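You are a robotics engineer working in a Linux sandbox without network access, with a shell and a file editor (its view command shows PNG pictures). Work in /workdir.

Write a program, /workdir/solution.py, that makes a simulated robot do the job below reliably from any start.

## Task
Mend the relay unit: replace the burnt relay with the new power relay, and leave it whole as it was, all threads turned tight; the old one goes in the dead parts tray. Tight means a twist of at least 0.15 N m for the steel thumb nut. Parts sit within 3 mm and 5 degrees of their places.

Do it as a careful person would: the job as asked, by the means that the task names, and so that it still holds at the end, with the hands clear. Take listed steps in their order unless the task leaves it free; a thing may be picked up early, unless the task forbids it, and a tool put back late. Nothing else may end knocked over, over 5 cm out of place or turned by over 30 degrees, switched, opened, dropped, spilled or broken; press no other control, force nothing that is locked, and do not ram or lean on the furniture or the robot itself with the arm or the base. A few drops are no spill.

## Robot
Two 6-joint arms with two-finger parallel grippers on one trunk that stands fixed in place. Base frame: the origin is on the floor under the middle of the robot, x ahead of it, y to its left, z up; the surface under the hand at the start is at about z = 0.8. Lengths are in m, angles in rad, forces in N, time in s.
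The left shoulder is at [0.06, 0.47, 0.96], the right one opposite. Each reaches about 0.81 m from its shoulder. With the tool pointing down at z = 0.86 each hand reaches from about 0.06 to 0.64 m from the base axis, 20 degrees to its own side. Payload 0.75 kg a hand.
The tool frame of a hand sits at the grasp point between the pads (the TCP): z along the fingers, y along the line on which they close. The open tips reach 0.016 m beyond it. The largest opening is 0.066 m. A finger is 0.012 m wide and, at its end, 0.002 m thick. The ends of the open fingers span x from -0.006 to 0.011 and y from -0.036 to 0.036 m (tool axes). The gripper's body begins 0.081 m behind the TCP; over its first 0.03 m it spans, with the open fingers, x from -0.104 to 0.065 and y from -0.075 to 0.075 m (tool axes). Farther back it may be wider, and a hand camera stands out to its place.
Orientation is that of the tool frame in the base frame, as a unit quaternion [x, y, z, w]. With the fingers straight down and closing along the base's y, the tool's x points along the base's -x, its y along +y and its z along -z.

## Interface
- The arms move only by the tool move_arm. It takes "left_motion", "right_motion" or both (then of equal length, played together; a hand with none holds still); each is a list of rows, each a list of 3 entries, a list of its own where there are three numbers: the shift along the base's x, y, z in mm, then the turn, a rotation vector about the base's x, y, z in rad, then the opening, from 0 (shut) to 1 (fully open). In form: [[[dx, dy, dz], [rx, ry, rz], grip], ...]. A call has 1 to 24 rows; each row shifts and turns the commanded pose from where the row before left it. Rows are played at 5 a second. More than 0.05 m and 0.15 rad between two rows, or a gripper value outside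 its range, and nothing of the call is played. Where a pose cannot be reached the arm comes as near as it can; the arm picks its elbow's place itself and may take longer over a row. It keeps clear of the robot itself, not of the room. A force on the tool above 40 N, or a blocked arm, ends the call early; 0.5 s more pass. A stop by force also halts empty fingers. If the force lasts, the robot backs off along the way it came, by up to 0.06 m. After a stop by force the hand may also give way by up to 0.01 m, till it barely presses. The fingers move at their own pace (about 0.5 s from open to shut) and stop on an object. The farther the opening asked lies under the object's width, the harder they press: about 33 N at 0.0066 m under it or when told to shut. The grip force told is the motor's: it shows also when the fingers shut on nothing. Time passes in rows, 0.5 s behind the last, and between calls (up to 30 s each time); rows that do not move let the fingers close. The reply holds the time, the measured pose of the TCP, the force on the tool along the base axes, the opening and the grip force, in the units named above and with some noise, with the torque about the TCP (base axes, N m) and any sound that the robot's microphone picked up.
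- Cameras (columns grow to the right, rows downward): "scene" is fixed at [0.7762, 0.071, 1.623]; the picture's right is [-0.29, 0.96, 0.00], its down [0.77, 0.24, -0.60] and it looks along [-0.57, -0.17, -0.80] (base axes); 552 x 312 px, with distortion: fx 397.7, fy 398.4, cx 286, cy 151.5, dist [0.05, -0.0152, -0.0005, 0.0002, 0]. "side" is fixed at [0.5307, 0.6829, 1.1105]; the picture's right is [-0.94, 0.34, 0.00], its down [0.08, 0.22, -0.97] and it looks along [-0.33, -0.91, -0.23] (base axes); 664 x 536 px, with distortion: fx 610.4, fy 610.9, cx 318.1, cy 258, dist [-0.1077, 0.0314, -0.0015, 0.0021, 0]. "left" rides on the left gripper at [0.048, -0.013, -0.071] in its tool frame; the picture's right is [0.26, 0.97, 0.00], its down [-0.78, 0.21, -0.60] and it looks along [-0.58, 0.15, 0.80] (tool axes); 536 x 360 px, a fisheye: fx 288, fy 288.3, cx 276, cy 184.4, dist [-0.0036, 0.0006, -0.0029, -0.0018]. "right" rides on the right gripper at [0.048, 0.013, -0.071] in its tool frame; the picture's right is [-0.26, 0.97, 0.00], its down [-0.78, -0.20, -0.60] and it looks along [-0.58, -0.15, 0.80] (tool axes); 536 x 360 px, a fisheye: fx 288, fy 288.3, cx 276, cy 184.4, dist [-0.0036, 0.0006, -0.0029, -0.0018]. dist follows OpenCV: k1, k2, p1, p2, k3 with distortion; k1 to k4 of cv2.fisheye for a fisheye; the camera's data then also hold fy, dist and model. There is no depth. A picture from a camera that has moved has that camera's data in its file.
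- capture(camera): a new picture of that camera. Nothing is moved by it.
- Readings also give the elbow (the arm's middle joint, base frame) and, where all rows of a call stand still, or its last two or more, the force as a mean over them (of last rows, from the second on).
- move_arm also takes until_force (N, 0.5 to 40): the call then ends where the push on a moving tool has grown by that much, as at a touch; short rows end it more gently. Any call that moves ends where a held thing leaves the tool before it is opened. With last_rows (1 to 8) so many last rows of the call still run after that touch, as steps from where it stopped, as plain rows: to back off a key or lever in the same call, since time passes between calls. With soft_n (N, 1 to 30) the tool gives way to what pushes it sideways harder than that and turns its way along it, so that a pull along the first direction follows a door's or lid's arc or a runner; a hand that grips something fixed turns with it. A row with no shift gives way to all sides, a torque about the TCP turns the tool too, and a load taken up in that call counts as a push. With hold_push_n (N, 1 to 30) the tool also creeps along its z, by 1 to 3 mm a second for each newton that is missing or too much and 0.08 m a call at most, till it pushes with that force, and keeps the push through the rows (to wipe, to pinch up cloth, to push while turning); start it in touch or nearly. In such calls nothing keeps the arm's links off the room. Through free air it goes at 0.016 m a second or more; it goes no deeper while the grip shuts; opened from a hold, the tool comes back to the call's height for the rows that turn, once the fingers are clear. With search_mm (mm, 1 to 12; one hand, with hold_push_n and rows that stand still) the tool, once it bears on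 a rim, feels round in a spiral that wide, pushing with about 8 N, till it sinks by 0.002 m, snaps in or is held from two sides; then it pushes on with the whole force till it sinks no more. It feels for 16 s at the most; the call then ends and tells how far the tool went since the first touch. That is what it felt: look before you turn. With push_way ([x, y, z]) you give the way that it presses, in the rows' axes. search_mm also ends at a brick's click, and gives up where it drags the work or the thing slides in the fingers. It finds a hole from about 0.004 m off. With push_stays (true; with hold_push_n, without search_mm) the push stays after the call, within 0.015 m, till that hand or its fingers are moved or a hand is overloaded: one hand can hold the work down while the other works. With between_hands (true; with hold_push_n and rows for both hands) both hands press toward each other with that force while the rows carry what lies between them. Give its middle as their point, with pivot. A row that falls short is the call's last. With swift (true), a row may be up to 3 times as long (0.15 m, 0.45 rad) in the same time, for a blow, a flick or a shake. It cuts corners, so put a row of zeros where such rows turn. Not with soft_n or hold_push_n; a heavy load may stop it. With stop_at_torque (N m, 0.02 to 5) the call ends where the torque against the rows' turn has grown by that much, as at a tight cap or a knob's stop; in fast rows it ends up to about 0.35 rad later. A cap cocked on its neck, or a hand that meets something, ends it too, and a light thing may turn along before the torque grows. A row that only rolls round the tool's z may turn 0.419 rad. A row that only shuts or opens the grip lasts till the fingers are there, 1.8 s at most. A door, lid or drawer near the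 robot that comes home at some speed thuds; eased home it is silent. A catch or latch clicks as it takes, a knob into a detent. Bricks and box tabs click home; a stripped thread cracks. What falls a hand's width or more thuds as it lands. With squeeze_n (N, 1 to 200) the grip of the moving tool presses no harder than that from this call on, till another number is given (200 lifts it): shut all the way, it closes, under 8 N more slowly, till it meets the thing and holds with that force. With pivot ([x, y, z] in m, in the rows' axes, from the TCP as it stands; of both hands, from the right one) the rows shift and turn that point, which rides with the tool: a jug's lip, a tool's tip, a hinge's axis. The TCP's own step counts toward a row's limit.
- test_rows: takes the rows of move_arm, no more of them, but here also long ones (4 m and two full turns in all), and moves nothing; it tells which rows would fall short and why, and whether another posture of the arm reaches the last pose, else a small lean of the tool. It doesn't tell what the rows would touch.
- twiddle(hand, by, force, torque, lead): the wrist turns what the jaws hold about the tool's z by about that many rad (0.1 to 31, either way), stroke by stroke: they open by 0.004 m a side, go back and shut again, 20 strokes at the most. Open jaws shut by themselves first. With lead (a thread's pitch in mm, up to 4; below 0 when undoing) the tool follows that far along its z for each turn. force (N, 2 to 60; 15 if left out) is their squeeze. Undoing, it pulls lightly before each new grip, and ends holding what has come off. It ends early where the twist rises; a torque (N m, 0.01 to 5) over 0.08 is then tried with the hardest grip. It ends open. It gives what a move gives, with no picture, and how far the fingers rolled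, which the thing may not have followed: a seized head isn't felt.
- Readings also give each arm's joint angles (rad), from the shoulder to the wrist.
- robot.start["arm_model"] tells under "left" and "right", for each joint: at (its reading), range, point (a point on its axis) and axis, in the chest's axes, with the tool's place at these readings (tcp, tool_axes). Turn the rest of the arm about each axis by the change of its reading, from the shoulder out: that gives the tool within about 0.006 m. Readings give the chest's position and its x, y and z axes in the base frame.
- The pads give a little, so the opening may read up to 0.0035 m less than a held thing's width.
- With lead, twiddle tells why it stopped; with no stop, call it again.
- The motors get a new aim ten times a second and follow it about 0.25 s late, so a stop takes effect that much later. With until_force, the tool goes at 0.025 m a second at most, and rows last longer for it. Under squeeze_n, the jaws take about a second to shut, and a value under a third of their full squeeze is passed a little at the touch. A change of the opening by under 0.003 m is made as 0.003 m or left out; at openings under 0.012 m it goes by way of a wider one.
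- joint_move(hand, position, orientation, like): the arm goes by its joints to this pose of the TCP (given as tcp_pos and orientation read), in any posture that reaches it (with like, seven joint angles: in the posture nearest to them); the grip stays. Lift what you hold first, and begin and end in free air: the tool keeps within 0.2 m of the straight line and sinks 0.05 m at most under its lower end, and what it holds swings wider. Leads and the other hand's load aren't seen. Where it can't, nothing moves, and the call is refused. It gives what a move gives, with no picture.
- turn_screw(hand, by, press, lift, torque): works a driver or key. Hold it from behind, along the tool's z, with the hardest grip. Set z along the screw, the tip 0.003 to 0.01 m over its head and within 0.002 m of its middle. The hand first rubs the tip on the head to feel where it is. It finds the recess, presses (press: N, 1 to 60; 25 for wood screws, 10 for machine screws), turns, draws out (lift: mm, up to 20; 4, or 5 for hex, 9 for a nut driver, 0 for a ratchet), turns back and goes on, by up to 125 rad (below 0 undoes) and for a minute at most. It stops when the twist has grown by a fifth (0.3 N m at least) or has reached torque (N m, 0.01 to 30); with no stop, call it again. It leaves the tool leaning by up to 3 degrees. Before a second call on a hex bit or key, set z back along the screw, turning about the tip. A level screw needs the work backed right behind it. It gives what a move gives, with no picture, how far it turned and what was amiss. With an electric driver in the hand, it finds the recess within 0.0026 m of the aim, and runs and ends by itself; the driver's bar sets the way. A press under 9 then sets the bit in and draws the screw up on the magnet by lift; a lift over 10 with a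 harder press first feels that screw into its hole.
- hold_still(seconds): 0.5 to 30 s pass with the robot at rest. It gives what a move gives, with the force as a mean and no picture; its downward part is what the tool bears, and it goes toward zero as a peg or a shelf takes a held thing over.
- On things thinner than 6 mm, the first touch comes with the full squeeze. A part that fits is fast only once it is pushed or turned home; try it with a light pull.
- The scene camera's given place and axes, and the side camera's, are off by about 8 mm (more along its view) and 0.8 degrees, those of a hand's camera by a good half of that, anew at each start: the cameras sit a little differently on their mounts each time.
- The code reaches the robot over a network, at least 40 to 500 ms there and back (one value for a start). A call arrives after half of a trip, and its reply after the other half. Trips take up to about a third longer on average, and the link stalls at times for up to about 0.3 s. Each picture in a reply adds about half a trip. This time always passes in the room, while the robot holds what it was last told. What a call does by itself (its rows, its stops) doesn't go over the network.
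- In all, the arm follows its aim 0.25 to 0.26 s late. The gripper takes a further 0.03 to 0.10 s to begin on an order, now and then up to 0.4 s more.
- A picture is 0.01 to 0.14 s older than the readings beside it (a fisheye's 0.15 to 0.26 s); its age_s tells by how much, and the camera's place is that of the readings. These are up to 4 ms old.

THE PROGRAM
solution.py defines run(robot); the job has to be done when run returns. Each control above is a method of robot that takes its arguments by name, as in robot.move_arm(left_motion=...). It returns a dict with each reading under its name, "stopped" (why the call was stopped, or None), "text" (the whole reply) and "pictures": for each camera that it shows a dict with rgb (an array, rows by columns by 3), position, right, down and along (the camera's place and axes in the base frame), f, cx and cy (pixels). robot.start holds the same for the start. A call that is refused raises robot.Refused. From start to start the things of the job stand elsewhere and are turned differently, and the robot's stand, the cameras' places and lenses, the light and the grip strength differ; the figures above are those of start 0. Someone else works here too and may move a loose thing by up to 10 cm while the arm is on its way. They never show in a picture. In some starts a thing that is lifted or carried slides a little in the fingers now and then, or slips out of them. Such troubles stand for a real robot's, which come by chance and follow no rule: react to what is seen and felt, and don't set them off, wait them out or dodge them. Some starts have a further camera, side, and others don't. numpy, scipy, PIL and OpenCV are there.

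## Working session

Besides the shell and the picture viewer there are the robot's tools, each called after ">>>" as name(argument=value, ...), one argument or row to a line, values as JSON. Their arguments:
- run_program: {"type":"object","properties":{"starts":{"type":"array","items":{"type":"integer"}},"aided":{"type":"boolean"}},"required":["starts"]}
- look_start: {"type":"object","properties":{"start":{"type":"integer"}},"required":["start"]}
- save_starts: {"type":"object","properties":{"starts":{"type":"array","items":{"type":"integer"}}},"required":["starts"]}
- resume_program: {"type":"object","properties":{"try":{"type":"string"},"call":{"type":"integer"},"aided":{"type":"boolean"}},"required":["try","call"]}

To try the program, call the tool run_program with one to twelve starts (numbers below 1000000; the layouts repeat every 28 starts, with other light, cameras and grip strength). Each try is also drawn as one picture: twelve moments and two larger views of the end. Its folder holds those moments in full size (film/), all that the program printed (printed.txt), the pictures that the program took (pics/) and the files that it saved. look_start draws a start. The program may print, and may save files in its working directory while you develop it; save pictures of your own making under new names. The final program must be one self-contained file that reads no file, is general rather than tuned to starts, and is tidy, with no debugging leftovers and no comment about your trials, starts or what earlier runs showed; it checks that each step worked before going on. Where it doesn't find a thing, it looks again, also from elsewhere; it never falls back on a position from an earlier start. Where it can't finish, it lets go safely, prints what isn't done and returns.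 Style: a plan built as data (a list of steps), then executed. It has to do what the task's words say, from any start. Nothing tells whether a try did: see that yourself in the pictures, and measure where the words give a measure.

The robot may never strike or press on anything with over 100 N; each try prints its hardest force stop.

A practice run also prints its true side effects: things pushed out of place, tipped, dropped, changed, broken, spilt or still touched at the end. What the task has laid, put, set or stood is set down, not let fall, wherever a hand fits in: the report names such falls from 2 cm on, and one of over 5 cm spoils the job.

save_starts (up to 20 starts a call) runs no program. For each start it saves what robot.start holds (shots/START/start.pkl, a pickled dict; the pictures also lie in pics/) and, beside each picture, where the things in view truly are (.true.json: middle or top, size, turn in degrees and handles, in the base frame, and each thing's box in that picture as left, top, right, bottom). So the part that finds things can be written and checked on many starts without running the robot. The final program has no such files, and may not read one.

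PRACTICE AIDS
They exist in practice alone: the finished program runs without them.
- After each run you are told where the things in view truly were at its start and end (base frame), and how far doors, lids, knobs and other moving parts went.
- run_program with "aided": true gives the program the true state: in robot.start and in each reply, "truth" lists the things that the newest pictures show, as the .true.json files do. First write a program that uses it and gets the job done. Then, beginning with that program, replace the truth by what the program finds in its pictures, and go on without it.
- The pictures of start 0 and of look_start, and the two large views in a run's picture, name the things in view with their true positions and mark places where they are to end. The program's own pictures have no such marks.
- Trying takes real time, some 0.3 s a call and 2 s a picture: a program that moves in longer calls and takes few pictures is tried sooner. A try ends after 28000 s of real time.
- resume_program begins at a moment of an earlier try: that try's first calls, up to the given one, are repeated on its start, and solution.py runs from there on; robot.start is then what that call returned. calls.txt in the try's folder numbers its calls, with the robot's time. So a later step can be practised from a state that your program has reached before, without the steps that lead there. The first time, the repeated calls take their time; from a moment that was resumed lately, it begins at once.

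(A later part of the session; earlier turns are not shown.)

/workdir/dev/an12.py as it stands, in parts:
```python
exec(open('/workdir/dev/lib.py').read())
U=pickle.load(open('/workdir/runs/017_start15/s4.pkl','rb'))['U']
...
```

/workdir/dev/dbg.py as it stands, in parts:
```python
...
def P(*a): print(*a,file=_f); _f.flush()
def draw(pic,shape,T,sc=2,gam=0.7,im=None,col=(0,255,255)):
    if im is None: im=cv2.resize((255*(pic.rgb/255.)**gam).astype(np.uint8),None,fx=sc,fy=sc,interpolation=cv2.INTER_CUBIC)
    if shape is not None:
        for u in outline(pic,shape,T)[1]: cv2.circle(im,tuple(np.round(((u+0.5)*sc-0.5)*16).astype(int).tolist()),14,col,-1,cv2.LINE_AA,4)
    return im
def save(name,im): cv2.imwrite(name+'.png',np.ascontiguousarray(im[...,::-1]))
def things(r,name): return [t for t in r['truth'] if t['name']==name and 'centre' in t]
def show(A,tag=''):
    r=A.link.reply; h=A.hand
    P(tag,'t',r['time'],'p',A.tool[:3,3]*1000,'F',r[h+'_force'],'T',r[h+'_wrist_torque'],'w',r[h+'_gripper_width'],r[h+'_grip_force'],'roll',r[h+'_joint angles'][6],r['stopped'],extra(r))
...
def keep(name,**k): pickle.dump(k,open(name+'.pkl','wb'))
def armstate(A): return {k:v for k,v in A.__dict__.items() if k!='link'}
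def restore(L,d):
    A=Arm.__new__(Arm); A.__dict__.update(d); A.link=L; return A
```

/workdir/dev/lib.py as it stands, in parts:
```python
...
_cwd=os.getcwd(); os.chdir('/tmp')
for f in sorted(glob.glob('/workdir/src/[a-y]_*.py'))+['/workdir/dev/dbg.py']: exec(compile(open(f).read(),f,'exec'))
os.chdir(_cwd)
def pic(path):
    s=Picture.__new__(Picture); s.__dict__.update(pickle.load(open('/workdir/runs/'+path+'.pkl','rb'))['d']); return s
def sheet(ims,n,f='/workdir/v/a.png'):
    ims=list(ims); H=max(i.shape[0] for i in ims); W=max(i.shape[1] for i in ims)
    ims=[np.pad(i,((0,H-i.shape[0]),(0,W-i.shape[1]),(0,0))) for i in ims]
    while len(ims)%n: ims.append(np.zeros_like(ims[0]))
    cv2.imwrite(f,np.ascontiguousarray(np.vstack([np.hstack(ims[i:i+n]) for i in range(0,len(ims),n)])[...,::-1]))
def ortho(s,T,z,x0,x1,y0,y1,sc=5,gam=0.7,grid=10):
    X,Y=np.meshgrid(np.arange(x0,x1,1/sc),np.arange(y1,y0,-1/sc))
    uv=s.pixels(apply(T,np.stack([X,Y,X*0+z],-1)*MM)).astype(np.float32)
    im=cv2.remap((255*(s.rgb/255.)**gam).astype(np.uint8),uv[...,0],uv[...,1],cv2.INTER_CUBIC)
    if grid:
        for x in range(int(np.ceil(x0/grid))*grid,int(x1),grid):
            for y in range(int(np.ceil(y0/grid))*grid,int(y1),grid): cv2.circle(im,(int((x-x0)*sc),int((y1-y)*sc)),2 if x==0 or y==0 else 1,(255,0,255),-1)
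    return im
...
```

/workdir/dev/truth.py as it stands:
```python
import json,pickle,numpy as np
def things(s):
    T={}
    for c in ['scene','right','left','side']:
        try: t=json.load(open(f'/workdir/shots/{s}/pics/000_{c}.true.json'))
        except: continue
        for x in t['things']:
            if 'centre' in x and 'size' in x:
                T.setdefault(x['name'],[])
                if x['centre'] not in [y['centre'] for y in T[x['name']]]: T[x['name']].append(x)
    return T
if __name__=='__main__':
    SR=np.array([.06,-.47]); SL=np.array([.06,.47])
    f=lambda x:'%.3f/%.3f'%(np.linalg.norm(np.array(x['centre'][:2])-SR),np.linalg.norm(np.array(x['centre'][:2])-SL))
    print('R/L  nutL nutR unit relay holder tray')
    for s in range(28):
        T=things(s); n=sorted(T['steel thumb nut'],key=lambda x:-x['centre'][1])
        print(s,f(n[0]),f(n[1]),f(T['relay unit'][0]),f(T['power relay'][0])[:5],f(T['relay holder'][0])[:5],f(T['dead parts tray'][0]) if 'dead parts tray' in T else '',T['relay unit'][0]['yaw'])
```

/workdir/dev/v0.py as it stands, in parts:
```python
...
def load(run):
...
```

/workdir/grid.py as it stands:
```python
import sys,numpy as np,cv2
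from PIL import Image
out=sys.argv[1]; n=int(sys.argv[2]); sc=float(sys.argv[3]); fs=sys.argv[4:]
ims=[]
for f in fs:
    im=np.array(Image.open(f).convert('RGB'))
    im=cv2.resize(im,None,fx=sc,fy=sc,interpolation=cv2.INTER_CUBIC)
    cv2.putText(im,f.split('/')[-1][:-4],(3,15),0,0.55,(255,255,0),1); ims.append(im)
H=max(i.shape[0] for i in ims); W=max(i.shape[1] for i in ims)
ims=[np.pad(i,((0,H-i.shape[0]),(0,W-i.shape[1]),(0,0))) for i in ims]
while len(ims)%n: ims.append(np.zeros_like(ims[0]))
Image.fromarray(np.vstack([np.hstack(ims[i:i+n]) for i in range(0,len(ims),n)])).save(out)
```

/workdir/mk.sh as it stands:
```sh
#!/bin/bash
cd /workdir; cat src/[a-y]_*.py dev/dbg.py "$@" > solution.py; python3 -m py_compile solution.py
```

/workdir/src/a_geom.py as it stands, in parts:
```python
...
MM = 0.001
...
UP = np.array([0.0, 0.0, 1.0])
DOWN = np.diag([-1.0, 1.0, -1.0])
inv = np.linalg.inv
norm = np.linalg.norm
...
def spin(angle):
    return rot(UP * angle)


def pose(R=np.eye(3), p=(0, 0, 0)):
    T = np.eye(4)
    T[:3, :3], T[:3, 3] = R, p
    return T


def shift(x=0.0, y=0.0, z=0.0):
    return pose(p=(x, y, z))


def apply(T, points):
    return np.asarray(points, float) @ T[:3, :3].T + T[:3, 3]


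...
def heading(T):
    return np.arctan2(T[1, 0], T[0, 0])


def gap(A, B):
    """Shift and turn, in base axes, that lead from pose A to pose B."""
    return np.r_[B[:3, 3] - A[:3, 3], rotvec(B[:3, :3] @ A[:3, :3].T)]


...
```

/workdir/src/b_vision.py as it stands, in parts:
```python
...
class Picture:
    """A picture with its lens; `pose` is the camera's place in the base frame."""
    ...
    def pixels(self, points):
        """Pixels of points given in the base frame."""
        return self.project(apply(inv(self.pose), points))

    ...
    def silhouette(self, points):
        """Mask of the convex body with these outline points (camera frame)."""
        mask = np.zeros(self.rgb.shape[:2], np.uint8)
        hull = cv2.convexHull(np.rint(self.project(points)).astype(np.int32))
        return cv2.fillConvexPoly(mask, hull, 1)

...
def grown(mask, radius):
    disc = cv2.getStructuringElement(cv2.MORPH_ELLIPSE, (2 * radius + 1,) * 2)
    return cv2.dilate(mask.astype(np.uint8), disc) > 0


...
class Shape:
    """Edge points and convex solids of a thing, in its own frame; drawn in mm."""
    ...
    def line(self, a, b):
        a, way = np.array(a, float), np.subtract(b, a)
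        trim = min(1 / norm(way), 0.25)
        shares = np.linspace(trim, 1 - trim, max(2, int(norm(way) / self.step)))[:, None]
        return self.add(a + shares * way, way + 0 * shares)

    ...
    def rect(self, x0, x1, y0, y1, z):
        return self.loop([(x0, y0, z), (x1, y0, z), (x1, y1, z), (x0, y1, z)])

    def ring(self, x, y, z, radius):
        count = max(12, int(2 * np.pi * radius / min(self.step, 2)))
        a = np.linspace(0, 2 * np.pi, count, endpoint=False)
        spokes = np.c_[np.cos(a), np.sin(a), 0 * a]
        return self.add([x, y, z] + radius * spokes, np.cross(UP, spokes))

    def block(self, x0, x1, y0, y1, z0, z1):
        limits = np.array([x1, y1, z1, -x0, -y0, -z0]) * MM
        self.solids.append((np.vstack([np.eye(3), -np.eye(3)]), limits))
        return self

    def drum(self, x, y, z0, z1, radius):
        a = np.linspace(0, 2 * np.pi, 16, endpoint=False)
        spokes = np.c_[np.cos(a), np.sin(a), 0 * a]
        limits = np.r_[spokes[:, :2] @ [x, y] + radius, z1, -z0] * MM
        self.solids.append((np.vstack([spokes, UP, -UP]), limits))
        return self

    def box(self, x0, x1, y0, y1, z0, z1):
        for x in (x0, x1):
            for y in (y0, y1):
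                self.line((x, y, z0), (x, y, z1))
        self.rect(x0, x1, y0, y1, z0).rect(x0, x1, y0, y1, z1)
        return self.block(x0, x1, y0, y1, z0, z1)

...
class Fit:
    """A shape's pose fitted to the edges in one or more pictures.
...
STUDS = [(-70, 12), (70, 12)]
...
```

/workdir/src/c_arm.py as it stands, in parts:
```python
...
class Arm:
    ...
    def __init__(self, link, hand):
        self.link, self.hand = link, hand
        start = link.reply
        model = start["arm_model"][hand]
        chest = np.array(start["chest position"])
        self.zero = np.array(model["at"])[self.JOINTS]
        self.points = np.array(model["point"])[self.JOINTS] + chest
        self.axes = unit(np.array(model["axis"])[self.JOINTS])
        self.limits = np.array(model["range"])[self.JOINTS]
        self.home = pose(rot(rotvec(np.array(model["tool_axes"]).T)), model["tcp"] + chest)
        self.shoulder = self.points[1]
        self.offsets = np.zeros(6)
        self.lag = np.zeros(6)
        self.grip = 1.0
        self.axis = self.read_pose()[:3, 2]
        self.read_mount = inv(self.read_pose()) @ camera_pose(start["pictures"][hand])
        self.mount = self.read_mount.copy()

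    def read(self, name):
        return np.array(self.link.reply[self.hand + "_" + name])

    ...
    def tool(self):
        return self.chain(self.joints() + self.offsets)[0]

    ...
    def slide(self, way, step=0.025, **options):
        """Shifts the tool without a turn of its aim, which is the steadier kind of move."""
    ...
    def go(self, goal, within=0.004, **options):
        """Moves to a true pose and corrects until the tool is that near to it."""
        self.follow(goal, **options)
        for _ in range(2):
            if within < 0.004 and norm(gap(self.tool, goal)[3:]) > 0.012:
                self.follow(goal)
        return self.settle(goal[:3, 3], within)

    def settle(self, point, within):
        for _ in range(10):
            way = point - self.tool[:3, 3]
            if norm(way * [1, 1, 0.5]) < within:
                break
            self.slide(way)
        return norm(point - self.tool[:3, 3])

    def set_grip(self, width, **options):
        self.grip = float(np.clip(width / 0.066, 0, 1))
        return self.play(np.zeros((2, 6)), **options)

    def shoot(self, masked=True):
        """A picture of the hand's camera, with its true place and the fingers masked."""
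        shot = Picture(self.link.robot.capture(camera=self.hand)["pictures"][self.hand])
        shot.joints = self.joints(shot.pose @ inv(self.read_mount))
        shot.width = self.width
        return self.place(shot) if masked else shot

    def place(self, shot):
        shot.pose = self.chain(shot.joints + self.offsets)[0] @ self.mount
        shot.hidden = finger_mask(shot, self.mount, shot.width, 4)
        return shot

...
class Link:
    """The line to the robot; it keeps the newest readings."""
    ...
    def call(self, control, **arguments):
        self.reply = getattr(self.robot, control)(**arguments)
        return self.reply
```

View /workdir/v/a.png

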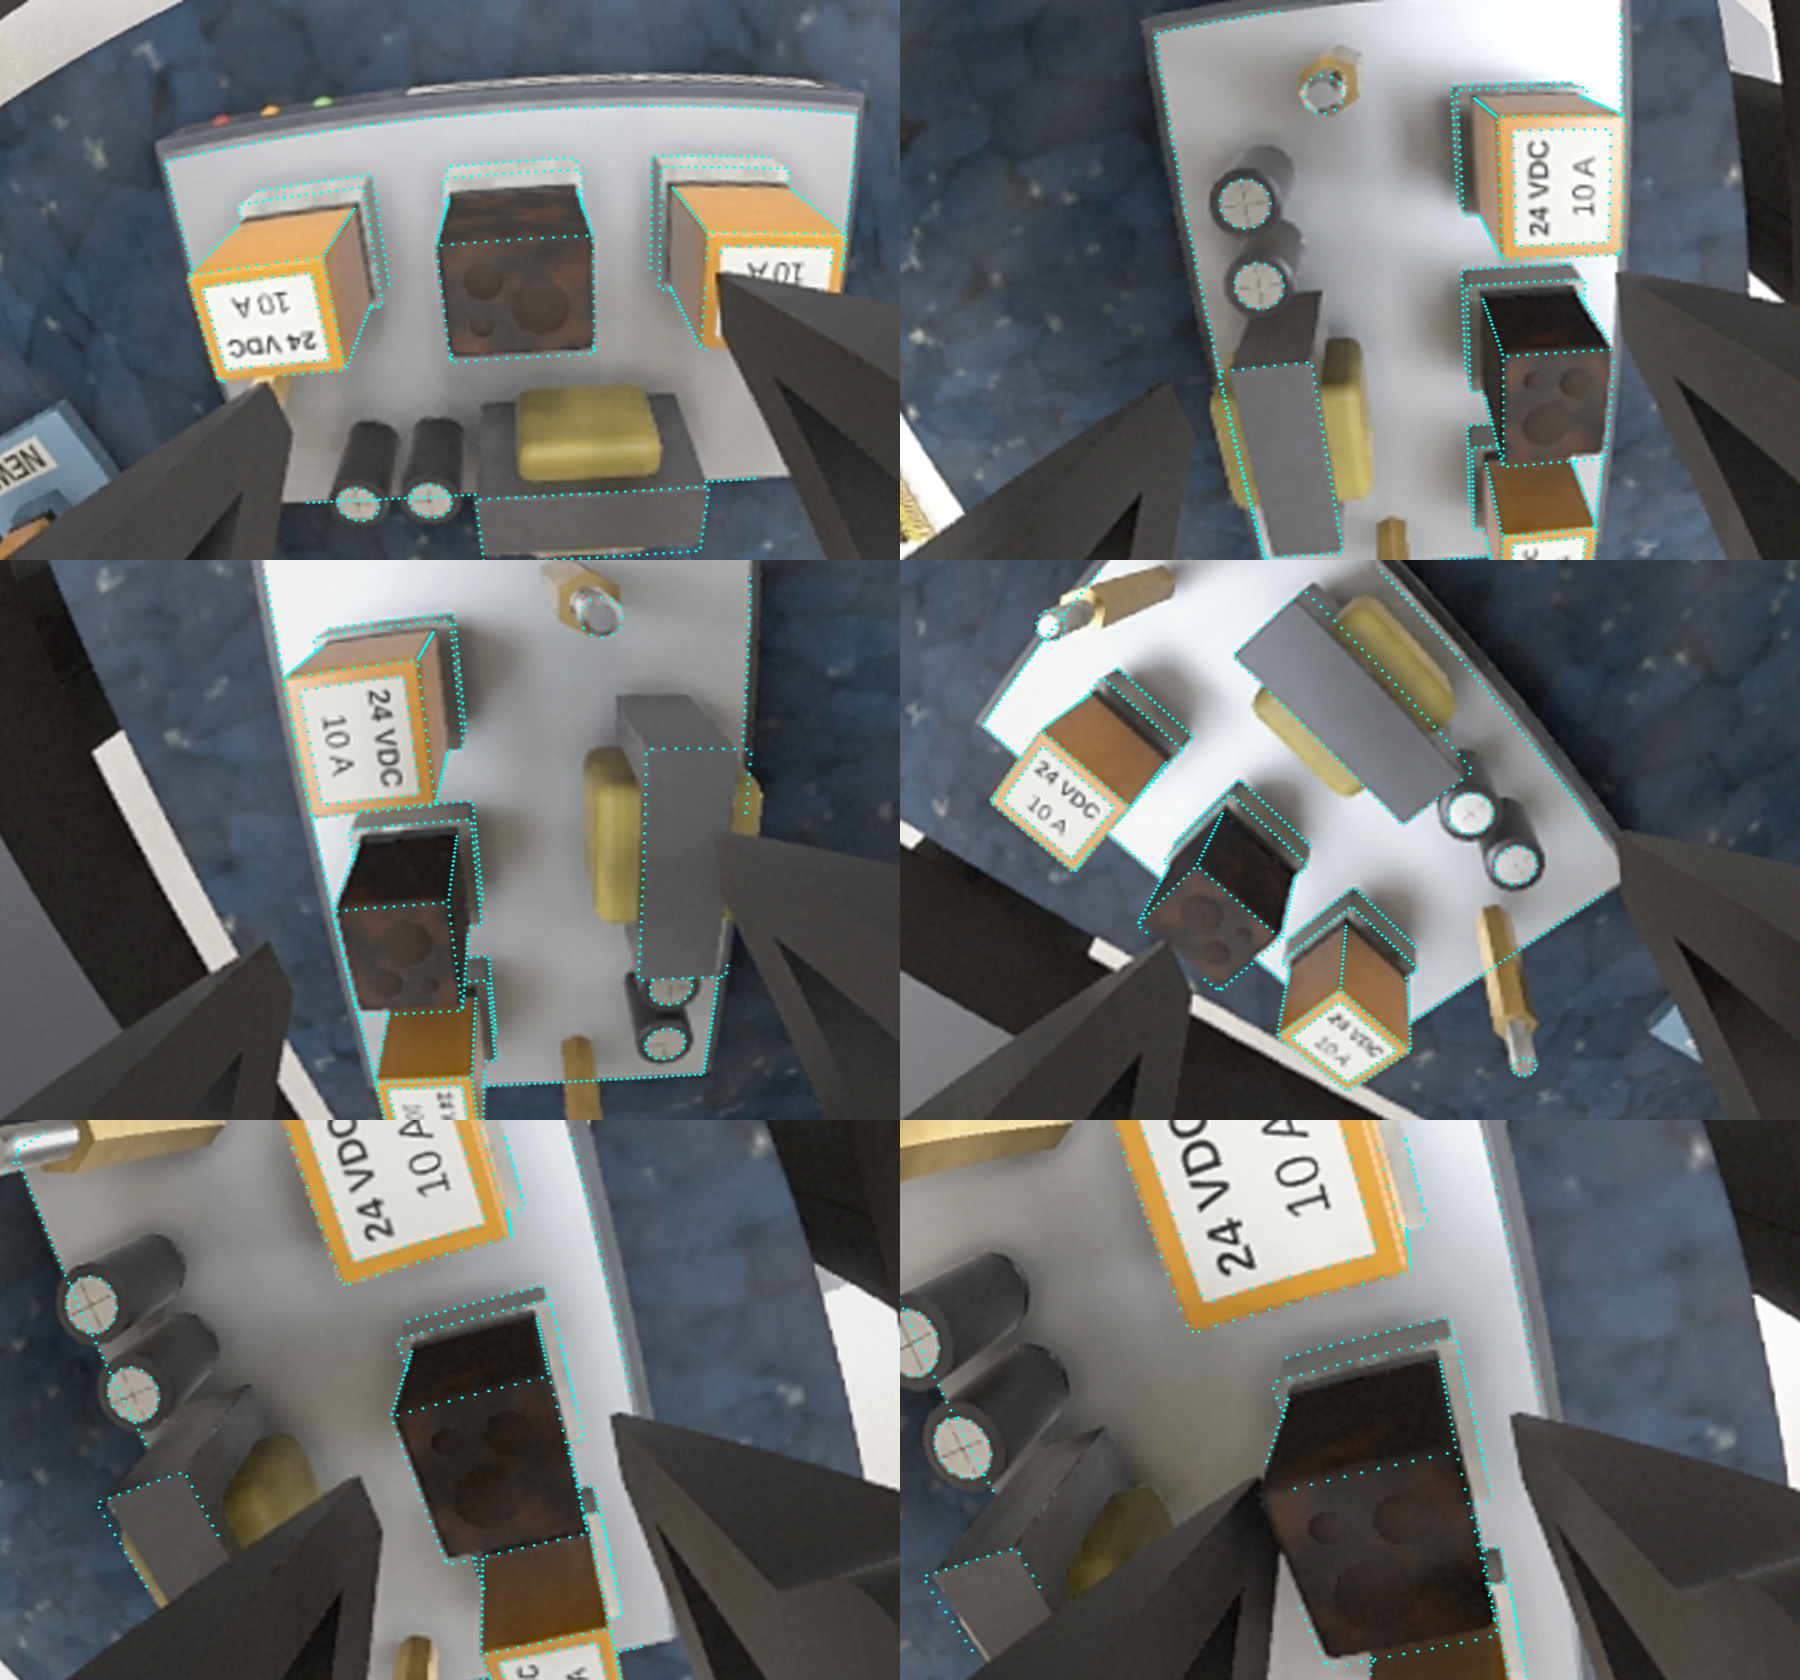

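```bash
cd /workdir && cat > dev/an13.py <<'E'
exec(open('/workdir/dev/lib.py').read())
U=pickle.load(open('/workdir/runs/017_start15/s4.pkl','rb'))['U']
s=pic('018_start15/p4'); U2=shift(-0.013,-0.004,0)@U
a=ortho(s,U2,41,-25,25,-55,-5,sc=10,grid=5)
ims=[a]
for n in('l0','l1'):
    s=pic('018_start15/'+n); ims.append(cv2.resize((255*(s.rgb/255.)**0.6).astype(np.uint8)[20:270,160:410],None,fx=2,fy=2,interpolation=cv2.INTER_CUBIC))
sheet(ims,3)
E
python3 dev/an13.py; cp v/a.png v/b.png; python3 dev/truth.py
cat > dev/an14.py <<'E'
exec(open('/workdir/dev/lib.py').read())
import importlib.util; sys.path.insert(0,'/workdir/dev'); import truth
ims=[]; sc=0.36
for st in range(28):
    d=pickle.load(open(f'/workdir/shots/{st}/start.pkl','rb')); s=Picture(d['pictures']['scene'])
    Y,X=np.meshgrid(np.arange(600,-750,-1/sc),np.arange(750,130,-1/sc))
    uv=s.pixels(np.stack([X,Y,X*0+800],-1)*MM).astype(np.float32)
    im=cv2.remap((255*(s.rgb/255.)**0.7).astype(np.uint8),uv[...,0],uv[...,1],cv2.INTER_LINEAR)
    f=lambda p:(int((600-p[1]*1000)*sc),int((750-p[0]*1000)*sc))
    for y in(0.47,-0.47): cv2.circle(im,f((0.06,y)),int(585*sc),(255,255,0),1)
    cv2.putText(im,str(st),(4,16),0,0.6,(255,0,0),2); ims.append(im)
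sheet(ims,4)
E
python3 dev/an14.py
```

```text
R/L  nutL nutR unit relay holder tray
0 0.576/0.609 0.439/0.685 0.504/0.634 0.392 0.435 0.714/0.489 -116.0
1 0.575/0.591 0.508/0.726 0.528/0.655 0.459 0.510 0.717/0.545 -72.0
2 0.553/0.619 0.459/0.742 0.495/0.674 0.370 0.416 0.737/0.479 -87.0
3 0.572/0.561 0.438/0.653 0.502/0.596 0.424 0.422 0.727/0.461 -109.0
4 0.579/0.682 0.537/0.816 0.543/0.746 0.432 0.438 0.737/0.592 -70.0
5 0.567/0.490 0.443/0.615 0.498/0.547 0.483 0.438 0.772/0.393 -91.0
6 0.539/0.689 0.486/0.822 0.497/0.752 0.514 0.494 0.738/0.587 -75.0
7 0.532/0.534 0.502/0.671 0.501/0.605 0.419 0.416 0.740/0.458 -48.0
8 0.586/0.626 0.462/0.719 0.518/0.661 0.386 0.403 0.674/0.444 -106.0
9 0.444/0.657 0.365/0.792 0.390/0.722 0.330 0.329  -81.0
10 0.627/0.561 0.560/0.695 0.580/0.623 0.415 0.467 0.753/0.451 -70.0
11 0.639/0.530 0.529/0.644 0.575/0.580 0.486 0.547 0.799/0.434 -89.0
12 0.581/0.578 0.453/0.675 0.512/0.615 0.426 0.469 0.757/0.524 -105.0
13 0.539/0.583 0.453/0.715 0.484/0.645 0.417 0.377 0.716/0.499 -79.0
14 0.560/0.577 0.495/0.714 0.513/0.643 0.362 0.360 0.691/0.453 -69.0
15 0.511/0.590 0.388/0.703 0.444/0.638 0.337 0.335 0.650/0.482 -100.0
16 0.538/0.584 0.400/0.667 0.467/0.613 0.390 0.388 0.706/0.468 -117.0
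17 0.608/0.553 0.568/0.692 0.573/0.622 0.484 0.512 0.815/0.406 -57.0
18 0.496/0.594 0.434/0.733 0.450/0.663 0.343 0.342 0.628/0.526 -67.0
19 0.606/0.689 0.471/0.741 0.536/0.701 0.440 0.488 0.763/0.541 -123.0
20 0.573/0.611 0.437/0.685 0.503/0.635 0.420 0.436 0.702/0.489 -117.0
21 0.614/0.625 0.497/0.719 0.548/0.662 0.431 0.406 0.744/0.496 -102.0
22 0.607/0.604 0.534/0.733 0.557/0.664 0.454 0.462 0.727/0.520 -76.0
23 0.524/0.550 0.426/0.683 0.463/0.613 0.371 0.435 0.737/0.397 -80.0
24 0.566/0.577 0.429/0.659 0.495/0.606 0.434 0.425 0.673/0.456 -116.0
25 0.612/0.595 0.573/0.734 0.578/0.663 0.498 0.525 0.836/0.544 -61.0
26 0.532/0.624 0.445/0.753 0.476/0.683 0.357 0.379 0.649/0.554 -83.0
27 0.654/0.556 0.521/0.635 0.583/0.583 0.439 0.412 0.772/0.427 -108.0
```

View /workdir/v/b.png

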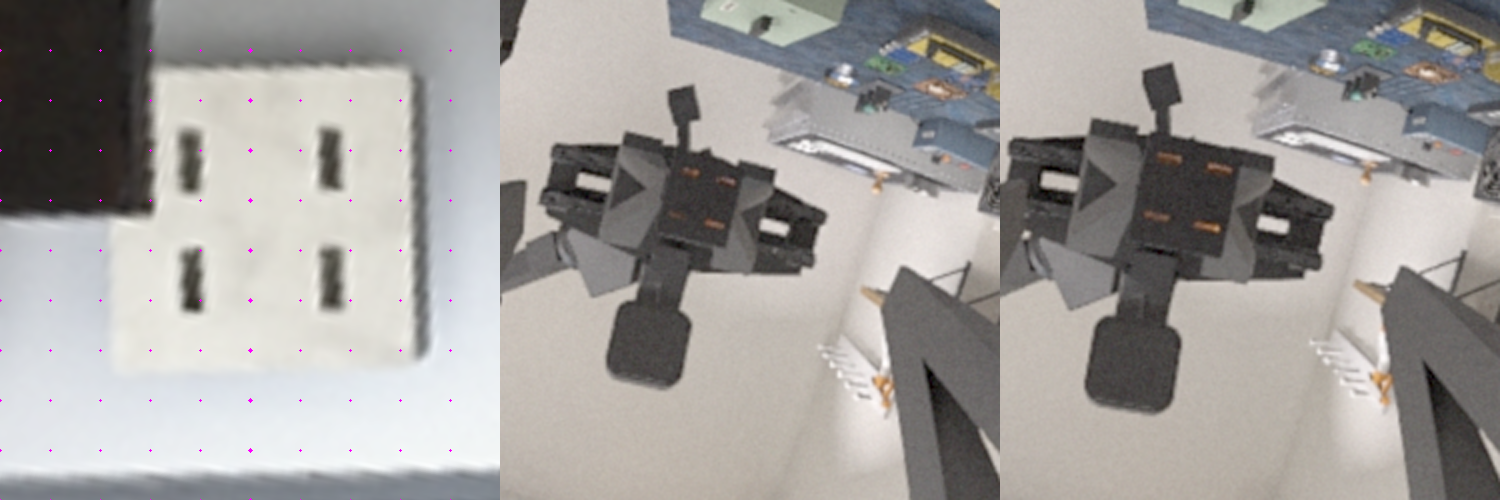

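View /workdir/v/a.png

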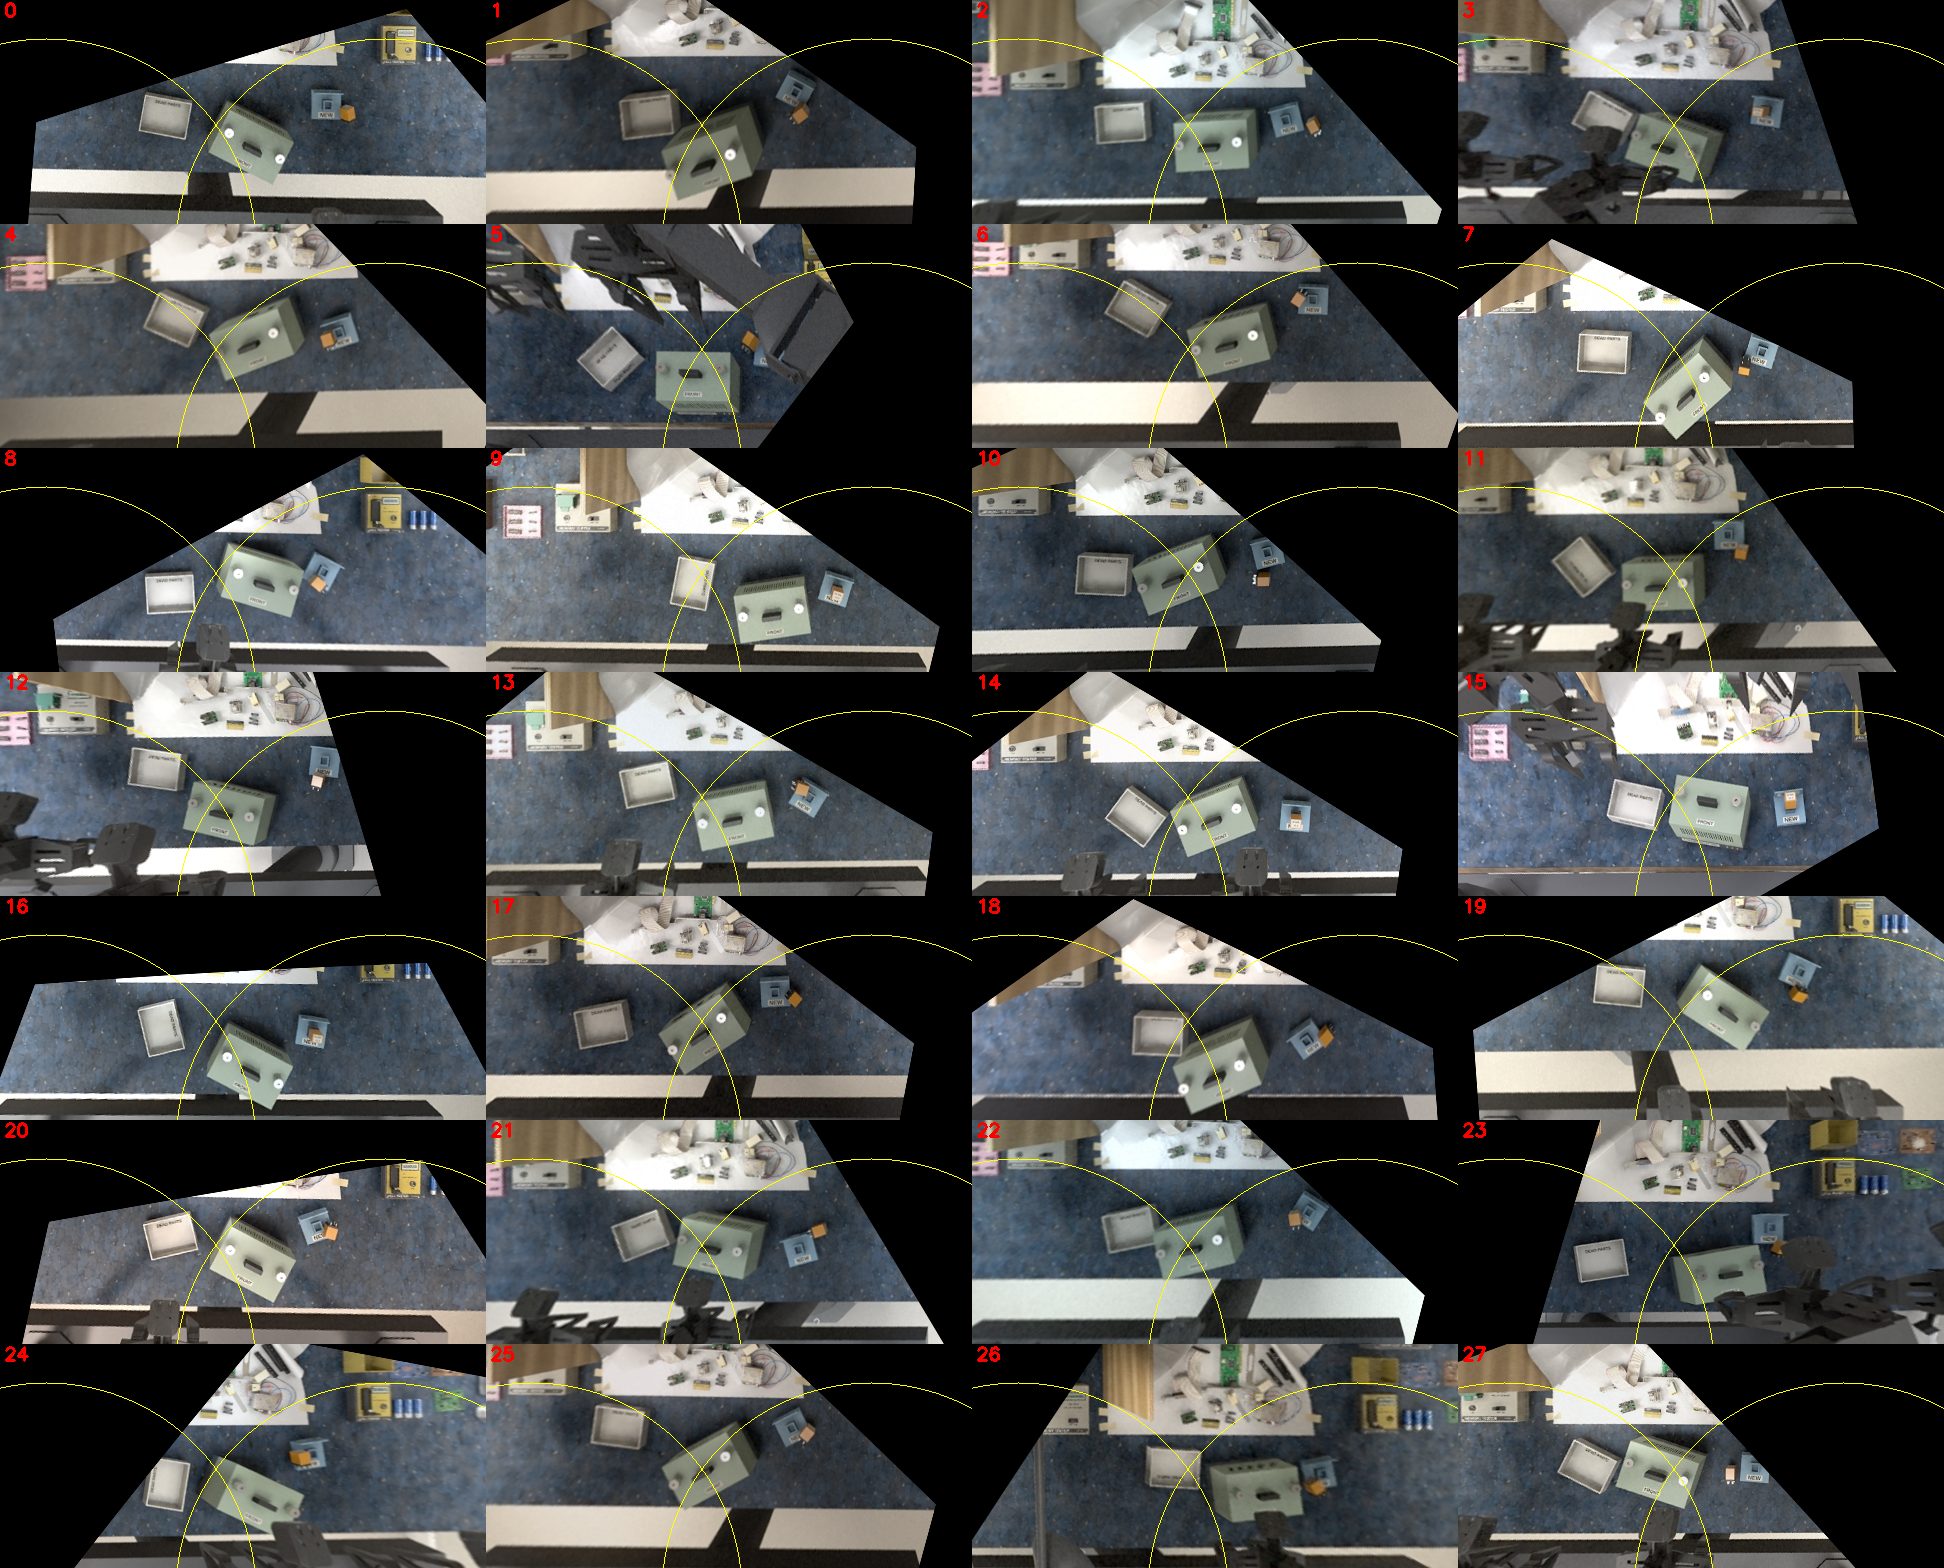

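```bash
cd /workdir && tail -4 runs/019_start15/calls.txt | cut -c1-200; tail -5 runs/019_start15/log.txt | cut -c1-200; python3 - <<'E'
import pickle,numpy as np
d=pickle.load(open('/workdir/shots/15/start.pkl','rb'))
for h in('right','left'): print(d['arm_model'][h]['range'])
E
cat >> src/b_vision.py <<'E'


SOCKETS = [(-48, -28), (0, -28), (48, -28)]


def add_relay(shape, x=0, y=0, z=0, label=True):
    """A relay whose pins end at this place."""
    shape.rect(x - 13.7, x + 13.7, y - 11.8, y + 11.8, z + 45)
    for dx in (-13.8, 13.8):
        for dy in (-11.8, 11.8):
            shape.line((x + dx, y + dy, z + 10), (x + dx, y + dy, z + 44))
    if label:
        shape.rect(x - 11, x + 11, y - 9, y + 9, z + 45.1)
    return shape.block(x - 13.8, x + 13.8, y - 11.8, y + 11.8, z + 9, z + 45)


def relay_shape(label=True):
    shape = add_relay(Shape(1.5), label=label).rect(-14, 14, -12, 12, 9)
    for x in (-7, 7):
        for y in (-8.5, -3.5, 3.5, 8.5):
            shape.line((x, y, 0), (x, y, 9))
    return shape


def open_shape(contents):
    """The unit without its cover; each socket is empty or holds a good or a burnt relay."""
    shape = Shape().rect(-85.1, 85.1, -55.1, 55.1, 29.2).block(-90, 90, -60, 60, 0, 24)
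    shape.rect(-41, 13, 23, 45, 70.6).block(-41, 13, 23, 45, 29, 70.6).block(-30, 2, 15, 53, 35, 63)
    for x in (26, 45):
        shape.ring(x, 34, 57.1, 5.4).drum(x, 34, 29, 57, 7.5)
    for x, y in STUDS:
        shape.drum(x, y, 29, 97, 4)
    for (x, y), content in zip(SOCKETS, contents):
        shape.box(x - 15, x + 15, y - 15, y + 15, 29.2, 41)
        if content != "empty":
            add_relay(shape, x, y, 32, content == "good")
        else:
            for dx in (-7, 7):
                for dy in (-6, 6):
                    shape.rect(x + dx - 1, x + dx + 1, y + dy - 3, y + dy + 3, 41.1)
    return shape
E
cat > dev/e10.py <<'E'
def tr(robot,name,cam='right'):
    r=robot.capture(camera=cam)
    return [(n[:5],t['centre'],t['yaw'],t['tilt']) for n in name for t in things(r,n)]
def snap(A,tag):
    A.link.call('hold_still',seconds=0.5); s=A.shoot(); keep(tag,d=s.__dict__); return s
def held(A,s,G,tag,label=True):
    sh=relay_shape(label); f=Fit(sh,[(s,A.mount)],G,[0.003,0.001,0.003,0.01,0.06,0.01],(12,8,5,3,2,2)); P(tag,'held',gap(G,f.pose)*1000,f.score,f.count)
    save(tag+'h',draw(s,sh,inv(A.mount)@f.pose)); return f.pose
def see_open(A,s,U,c,tag,H=None):
    if H is not None: s.hidden|=grown(s.silhouette(apply(inv(A.mount)@H,relay_shape().points)),4)
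    sh=open_shape(c); f=Fit(sh,[(s,s.pose)],U,[0.005]*2+[0.002,0.008,0.008,0.05],(12,8,5,3,2,2)); P(tag,'open',gap(U,f.pose)*1000,f.score,f.count)
    save(tag,draw(s,sh,inv(s.pose)@f.pose)); return f.pose
def run(robot):
    d=pickle.load(open('/workdir/runs/018_start15/s5.pkl','rb')); L=Link(robot); A=restore(L,d['A']); U=d['U']
    A.slide(UP*0.05,step=0.01); R=spin(heading(U)+np.pi)@DOWN
    H=inv(pose(R,apply(U,[0,-0.0285,0.075])))@U@shift(0,-0.028,0.032)
    A.go(pose(R,[0.255,-0.28,0.95])); H=held(A,snap(A,'b0'),H,'b0',False)
    G=pose(U[:3,:3],[0.255,-0.28,0.806])@inv(H); A.go(G,0.002); show(A,'over'); P(tr(robot,['burnt relay']))
    for i in range(8):
        z0=A.tool[2,3]; A.slide(-UP*0.002); show(A,'d')
        if z0-A.tool[2,3]<0.0008 and A.read('force')[2]>3: break
    A.set_grip(0.04); A.slide(UP*0.09); P(tr(robot,['burnt relay']))
    N=pose(spin(np.radians(-83)),[0.360,-0.317,0.811]); Rn=spin(heading(N)+np.pi)@DOWN; A.grip=0.7
    A.go(pose(Rn,N[:3,3]+UP*0.12)); A.go(pose(Rn,N[:3,3]+UP*0.075),0.002); s=snap(A,'n0'); sh=relay_shape()
    f=Fit(sh,[(s,s.pose)],N,[0.003]*2+[0.001,0.01,0.01,0.05],(12,8,5,3,2,2)); P('new',gap(N,f.pose)*1000,f.score); N=f.pose; save('n0',draw(s,sh,inv(s.pose)@N))
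    A.go(pose(Rn,N[:3,3]+UP*0.047),0.0007); A.set_grip(0); show(A,'grip'); H=inv(A.tool)@N
    for i in range(4): A.slide(UP*0.004); show(A,'lift')
    A.slide(UP*0.08,step=0.01); H=held(A,snap(A,'n1'),H,'n1')
    S=lambda dz:U@shift(0,-0.028,0.041+dz); c=['good','empty','good']
    A.go(S(0.065)@inv(H)); s=snap(A,'i0'); H=held(A,s,H,'i0'); U=see_open(A,s,U,c,'i0',H)
    A.go(S(0.03)@inv(H),0.001); s=snap(A,'i1'); H=held(A,s,H,'i1'); U=see_open(A,s,U,c,'i1',H)
    A.go(S(0.005)@inv(H),0.0007)
    for k in range(4):
        s=snap(A,'j%d'%k); H=held(A,s,H,'j%d'%k); U=see_open(A,s,U,c,'j%d'%k,H); e=gap(A.tool@H,S(0.003)); P('err',e*1000,tr(robot,['power relay','relay unit']))
        if norm(e[:2])<0.0005: break
        A.settle(A.tool[:3,3]+e[:3],0.0004)
    keep('s7',A=armstate(A),B=d['B'],U=U,H=H)
    for i in range(16):
        A.slide(-UP*0.002); show(A,'push'); P(gap(S(-0.009),A.tool@H)*1000)
        if A.read('force')[2]>30: break
    P(tr(robot,['power relay','relay unit'])); A.set_grip(0.04); A.slide(UP*0.06); snap(A,'k'); P(tr(robot,['power relay','relay unit']))
    keep('s8',A=armstate(A),B=d['B'],U=U,H=H)
E
./mk.sh dev/e10.py
```

```text
326 498.4 s move_arm
327 499.6 s move_arm
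328 500.8 s move_arm
329 501.0 s capture
rock 0 -0.1 t 490.5 p [ 299.29 -108.58  888.39] F [-6.2, -7.5, 0.1] T [0.04, -0.07, -0.05] w 0.0227 33.2 roll -0.571 None []
rock 0 0.1 t 497.1 p [ 294.   -106.25  888.36] F [4.6, 8.1, -2.4] T [-0.05, 0.04, 0.06] w 0.0227 32.9 roll -0.391 None []
rock 0 -0.1 t 499.6 p [ 298.35 -108.99  895.38] F [-4.9, -7.8, -1.8] T [0.0, -0.09, -0.05] w 0.0227 32.9 roll -0.567 None []
mid t 500.8 p [ 299.14 -105.95  890.24] F [5.4, 8.4, -1.3] T [0.0, 0.08, 0.04] w 0.0227 33.2 roll -0.494 None []
[([0.296, -0.109, 0.87], -100.0, 1), ([0.319, -0.116, 0.849], -100.0, 0)]
[[-3.05433, 3.05433], [-1.81514, 1.22173], [0.0, 0.0], [0.03491, 3.10669], [-3.05433, 3.05433], [-1.8326, 2.19911], [-3.05433, 3.05433]]
[[-3.05433, 3.05433], [-1.81514, 1.22173], [0.0, 0.0], [0.03491, 3.10669], [-3.05433, 3.05433], [-1.8326, 2.19911], [-3.05433, 3.05433]]
```

>>> resume_program(
  try="019_start15",
  call=329,
  aided=true,
)

```text
start 15: the program ran to its end; ended at 570 s after 64 calls; force stops 0; side effects: none; picture: runs/020_start15/film.png
truly, at the start (base frame, m): relay unit middle [0.322, -0.112, 0.849], turned -100.0 degrees; unit cover middle [0.322, -0.112, 0.864], turned -100.0 degrees; power relay middle [0.36, -0.317, 0.833], turned -83.0 degrees; steel thumb nut middle [0.346, -0.046, 0.892], turned -100.0 degrees; steel thumb nut middle [0.321, -0.183, 0.892], turned -100.0 degrees; dead parts tray top [0.37, 0.101, 0.804], turned -103.0 degrees; dead parts tray middle [0.37, 0.101, 0.812], turned -103.0 degrees; relay holder middle [0.358, -0.318, 0.814], turned -83.0 degrees; jumper board middle [0.567, -0.033, 0.811], turned -73.0 degrees; edge connector adapter middle [0.55, -0.099, 0.804], turned -95.0 degrees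; chip tester power switch middle [0.567, 0.294, 0.845], slid to 0.0 (shut 0.0, open 0.012); tin signal modulator middle [0.578, -0.243, 0.813], turned -98.0 degrees; 20-pin memory chip marked 006 middle [0.554, -0.15, 0.805], turned -102.0 degrees; printer port bracket middle [0.627, -0.022, 0.813], turned -82.0 degrees; clear relay middle [0.598, -0.108, 0.812], turned -83.0 degrees; 20-pin memory chip marked 005 middle [0.564, -0.151, 0.805], turned -112.0 degrees
truly, at the end (base frame, m): relay unit middle [0.319, -0.116, 0.849], turned -100.0 degrees; unit cover middle [0.357, -0.565, 0.84], turned -101.0 degrees; power relay middle [0.299, -0.064, 0.855], turned -100.0 degrees; power relay middle [0.291, -0.111, 0.854], turned -99.0 degrees; power relay middle [0.283, -0.159, 0.855], turned -100.0 degrees; steel thumb nut middle [0.328, -0.412, 0.807], turned -6.0 degrees; steel thumb nut middle [0.267, -0.413, 0.807], turned -30.0 degrees; burnt relay middle [0.253, -0.281, 0.822], turned -101.0 degrees; dead parts tray top [0.37, 0.101, 0.804], turned -103.0 degrees; relay holder middle [0.356, -0.318, 0.814], turned -84.0 degrees; dead parts tray middle [0.37, 0.101, 0.812], turned -103.0 degrees; edge connector adapter middle [0.55, -0.099, 0.804], turned -95.0 degrees; 20-pin memory chip marked 006 middle [0.554, -0.15, 0.805], turned -102.0 degrees; 20-pin memory chip marked 005 middle [0.564, -0.151, 0.805], turned -112.0 degrees; jumper board middle [0.567, -0.033, 0.811], turned -73.0 degrees; 16-pin memory chip middle [0.578, -0.154, 0.805], turned -98.0 degrees
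truly, parts that move: chip tester power switch slides from 0 (shut) to 12 (open) mm: 0 at the start, 0 to 0 on the way, 0 at the end
```

```bash
cd /workdir/runs/020_start15 && cut -c1-260 log.txt; python3 ../../grid.py /workdir/v/a.png 2 0.8 n0.png n1h.png i1.png j0.png
```

```text
b0 held [ -0.56   0.02   1.86  13.49 -21.22   5.17] 0.8518518518518519 69
over t 511.1 p [ 255.41 -280.22  849.87] F [1.9, 0.4, 2.3] T [-0.04, 0.04, 0.11] w 0.0227 32.9 roll -0.696 None []
[('burnt', [0.252, -0.281, 0.83], -101.0, 0)]
d t 512.4 p [ 254.93 -279.94  847.89] F [0.4, -1.5, 2.9] T [-0.1, 0.01, 0.07] w 0.0227 32.7 roll -0.695 None []
d t 513.4 p [ 255.47 -279.35  846.02] F [1.6, 0.3, 3.8] T [-0.06, 0.08, 0.02] w 0.0227 32.8 roll -0.695 None []
d t 514.4 p [ 255.38 -279.36  844.53] F [1.1, 0.8, 3.5] T [-0.07, 0.06, 0.07] w 0.0227 33.2 roll -0.695 None []
d t 515.5 p [ 255.49 -279.49  842.45] F [1.4, -0.1, 5.9] T [-0.07, 0.11, 0.05] w 0.0227 33.2 roll -0.695 None []
d t 516.5 p [ 255.62 -279.59  842.36] F [0.5, -1.8, 15.1] T [-0.14, 0.18, 0.0] w 0.0227 32.5 roll -0.695 None []
[('burnt', [0.253, -0.281, 0.822], -101.0, 0)]
new [  2.11   0.14  -0.1  -41.73 -27.99 -41.92] 0.5590909090909091
grip t 529.8 p [ 362.36 -316.78  857.25] F [1.8, 1.6, 5.9] T [-0.06, 0.16, -0.06] w 0.0227 33.3 roll -1.309 None []
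lift t 530.9 p [ 360.51 -317.6   859.64] F [-1.8, -0.5, -4.4] T [0.06, -0.1, -0.02] w 0.0227 33.1 roll -1.309 None []
lift t 531.9 p [ 360.77 -317.43  863.67] F [-1.0, 0.1, -5.3] T [0.02, -0.1, -0.08] w 0.0227 33.0 roll -1.311 None []
lift t 533.0 p [ 360.84 -317.4   867.45] F [-1.4, -0.4, -5.4] T [0.02, -0.11, 0.0] w 0.0227 33.1 roll -1.311 None []
lift t 534.0 p [ 361.42 -317.28  872.23] F [0.8, 1.5, -4.9] T [0.02, -0.1, -0.03] w 0.0227 32.8 roll -1.311 None []
n1 held [ -1.37  -0.81  -1.18 -10.38 -51.28 -14.06] 0.9636363636363636 106
i0 held [ 0.01  0.22  0.01 -4.4  -0.34 -7.76] 1.0 110
i0 open [-1.81 -2.11  0.35 -5.35  0.67 20.24] 0.9471698113207547 251
i1 held [ 0.07  0.03 -0.07 -0.2   0.83  1.46] 0.9545454545454546 105
i1 open [ 0.32  0.03 -0.07  1.59  0.54 -1.25] 0.9134199134199135 211
j0 held [-0.01 -0.23  0.04  4.17 -0.19 -2.44] 0.9272727272727272 102
j0 open [ 0.02  0.06  0.    0.99 -0.09 -0.71] 0.9181818181818182 202
err [ 0.27  0.42 -0.68  0.98 -1.19 -1.32] [('power', [0.299, -0.064, 0.855], -100.0, 0), ('power', [0.29, -0.111, 0.867], -99.0, 1), ('power', [0.283, -0.159, 0.855], -100.0, 0), ('relay', [0.319, -0.116, 0.849], -100.0, 0)]
push t 551.0 p [ 292.56 -111.01  889.15] F [1.0, 0.1, 2.8] T [-0.08, -0.01, -0.01] w 0.0227 32.8 roll -0.517 None []
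[-0.06 -0.05 11.58 -1.    1.17  1.26]
push t 552.1 p [ 292.59 -111.51  886.87] F [0.5, 1.3, 1.9] T [-0.02, -0.03, -0.07] w 0.0227 32.9 roll -0.517 None []
[-0.02 -0.43  9.31  1.77  0.91  1.01]
push t 553.1 p [ 292.19 -111.62  886.17] F [1.2, 0.9, 4.5] T [-0.1, 0.06, -0.03] w 0.0227 32.8 roll -0.517 None []
[-0.35 -0.47  8.61  3.1  -0.55  0.91]
push t 554.2 p [ 293.21 -111.62  885.18] F [1.0, 0.7, 7.2] T [-0.15, 0.11, -0.05] w 0.0227 33.7 roll -0.517 None []
[ 0.67 -0.47  7.62  3.13 -0.68  2.32]
push t 555.2 p [ 293.22 -111.82  884.69] F [0.9, -0.1, 9.3] T [-0.13, 0.14, -0.05] w 0.0227 32.8 roll -0.517 None []
[ 0.74 -0.62  7.13  4.44 -2.14  0.78]
push t 556.3 p [ 293.53 -111.93  883.8 ] F [0.4, -1.3, 12.5] T [-0.23, 0.12, -0.03] w 0.0227 32.7 roll -0.517 None []
[ 1.12 -0.66  6.24  5.77 -3.65  0.69]
push t 557.3 p [ 293.43 -111.83  882.81] F [-0.1, 0.4, 13.4] T [-0.23, 0.12, -0.03] w 0.0227 33.2 roll -0.517 None []
[ 1.1  -0.51  5.25  7.11 -5.13  0.59]
push t 558.4 p [ 293.54 -111.83  882.51] F [-0.8, -2.5, 14.7] T [-0.24, 0.2, -0.02] w 0.0227 32.7 roll -0.517 None []
[ 1.2  -0.51  4.96  7.1  -5.15  0.57]
push t 559.4 p [ 293.86 -111.83  882.13] F [-0.6, -2.0, 15.6] T [-0.31, 0.2, -0.03] w 0.0227 32.8 roll -0.517 None []
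[ 1.53 -0.38  4.58  9.91 -5.35  0.47]
push t 560.5 p [ 293.76 -111.93  881.53] F [-0.7, -2.9, 20.2] T [-0.35, 0.22, -0.02] w 0.0227 32.8 roll -0.517 None []
[ 1.44 -0.48  3.98  9.9  -5.37  0.42]
push t 561.5 p [ 293.78 -111.93  877.73] F [-1.2, -2.5, 17.5] T [-0.35, 0.2, -0.01] w 0.0227 33.0 roll -0.515 None ['heard: snap']
[ 1.45 -0.61  0.17  6.99 -5.25 -2.57]
push t 562.5 p [ 293.78 -111.93  877.73] F [-1.6, -2.8, 22.3] T [-0.46, 0.21, -0.07] w 0.0227 32.6 roll -0.515 None []
[ 1.45 -0.61  0.17  6.99 -5.25 -2.58]
push t 563.6 p [ 293.88 -111.74  877.64] F [-1.6, -3.8, 24.5] T [-0.51, 0.18, -0.06] w 0.0227 33.1 roll -0.515 None []
[ 1.68 -0.3   0.09  9.7  -8.18 -2.65]
push t 564.6 p [ 293.89 -111.64  877.66] F [-2.2, -4.3, 27.4] T [-0.47, 0.24, -0.03] w 0.0227 33.1 roll -0.515 None []
[ 1.64 -0.13  0.11 11.15 -6.88 -2.69]
push t 565.6 p [ 293.99 -111.64  877.66] F [-3.6, -5.2, 31.3] T [-0.47, 0.26, -0.02] w 0.0227 32.7 roll -0.515 None []
[ 1.74 -0.13  0.11 11.16 -6.89 -2.69]
[('power', [0.299, -0.064, 0.855], -100.0, 0), ('power', [0.291, -0.111, 0.854], -99.0, 0), ('power', [0.283, -0.159, 0.855], -100.0, 0), ('relay', [0.319, -0.116, 0.849], -100.0, 0)]
[('power', [0.299, -0.064, 0.855], -100.0, 0), ('power', [0.291, -0.111, 0.854], -99.0, 0), ('power', [0.283, -0.159, 0.855], -100.0, 0), ('relay', [0.319, -0.116, 0.849], -100.0, 0)]
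```

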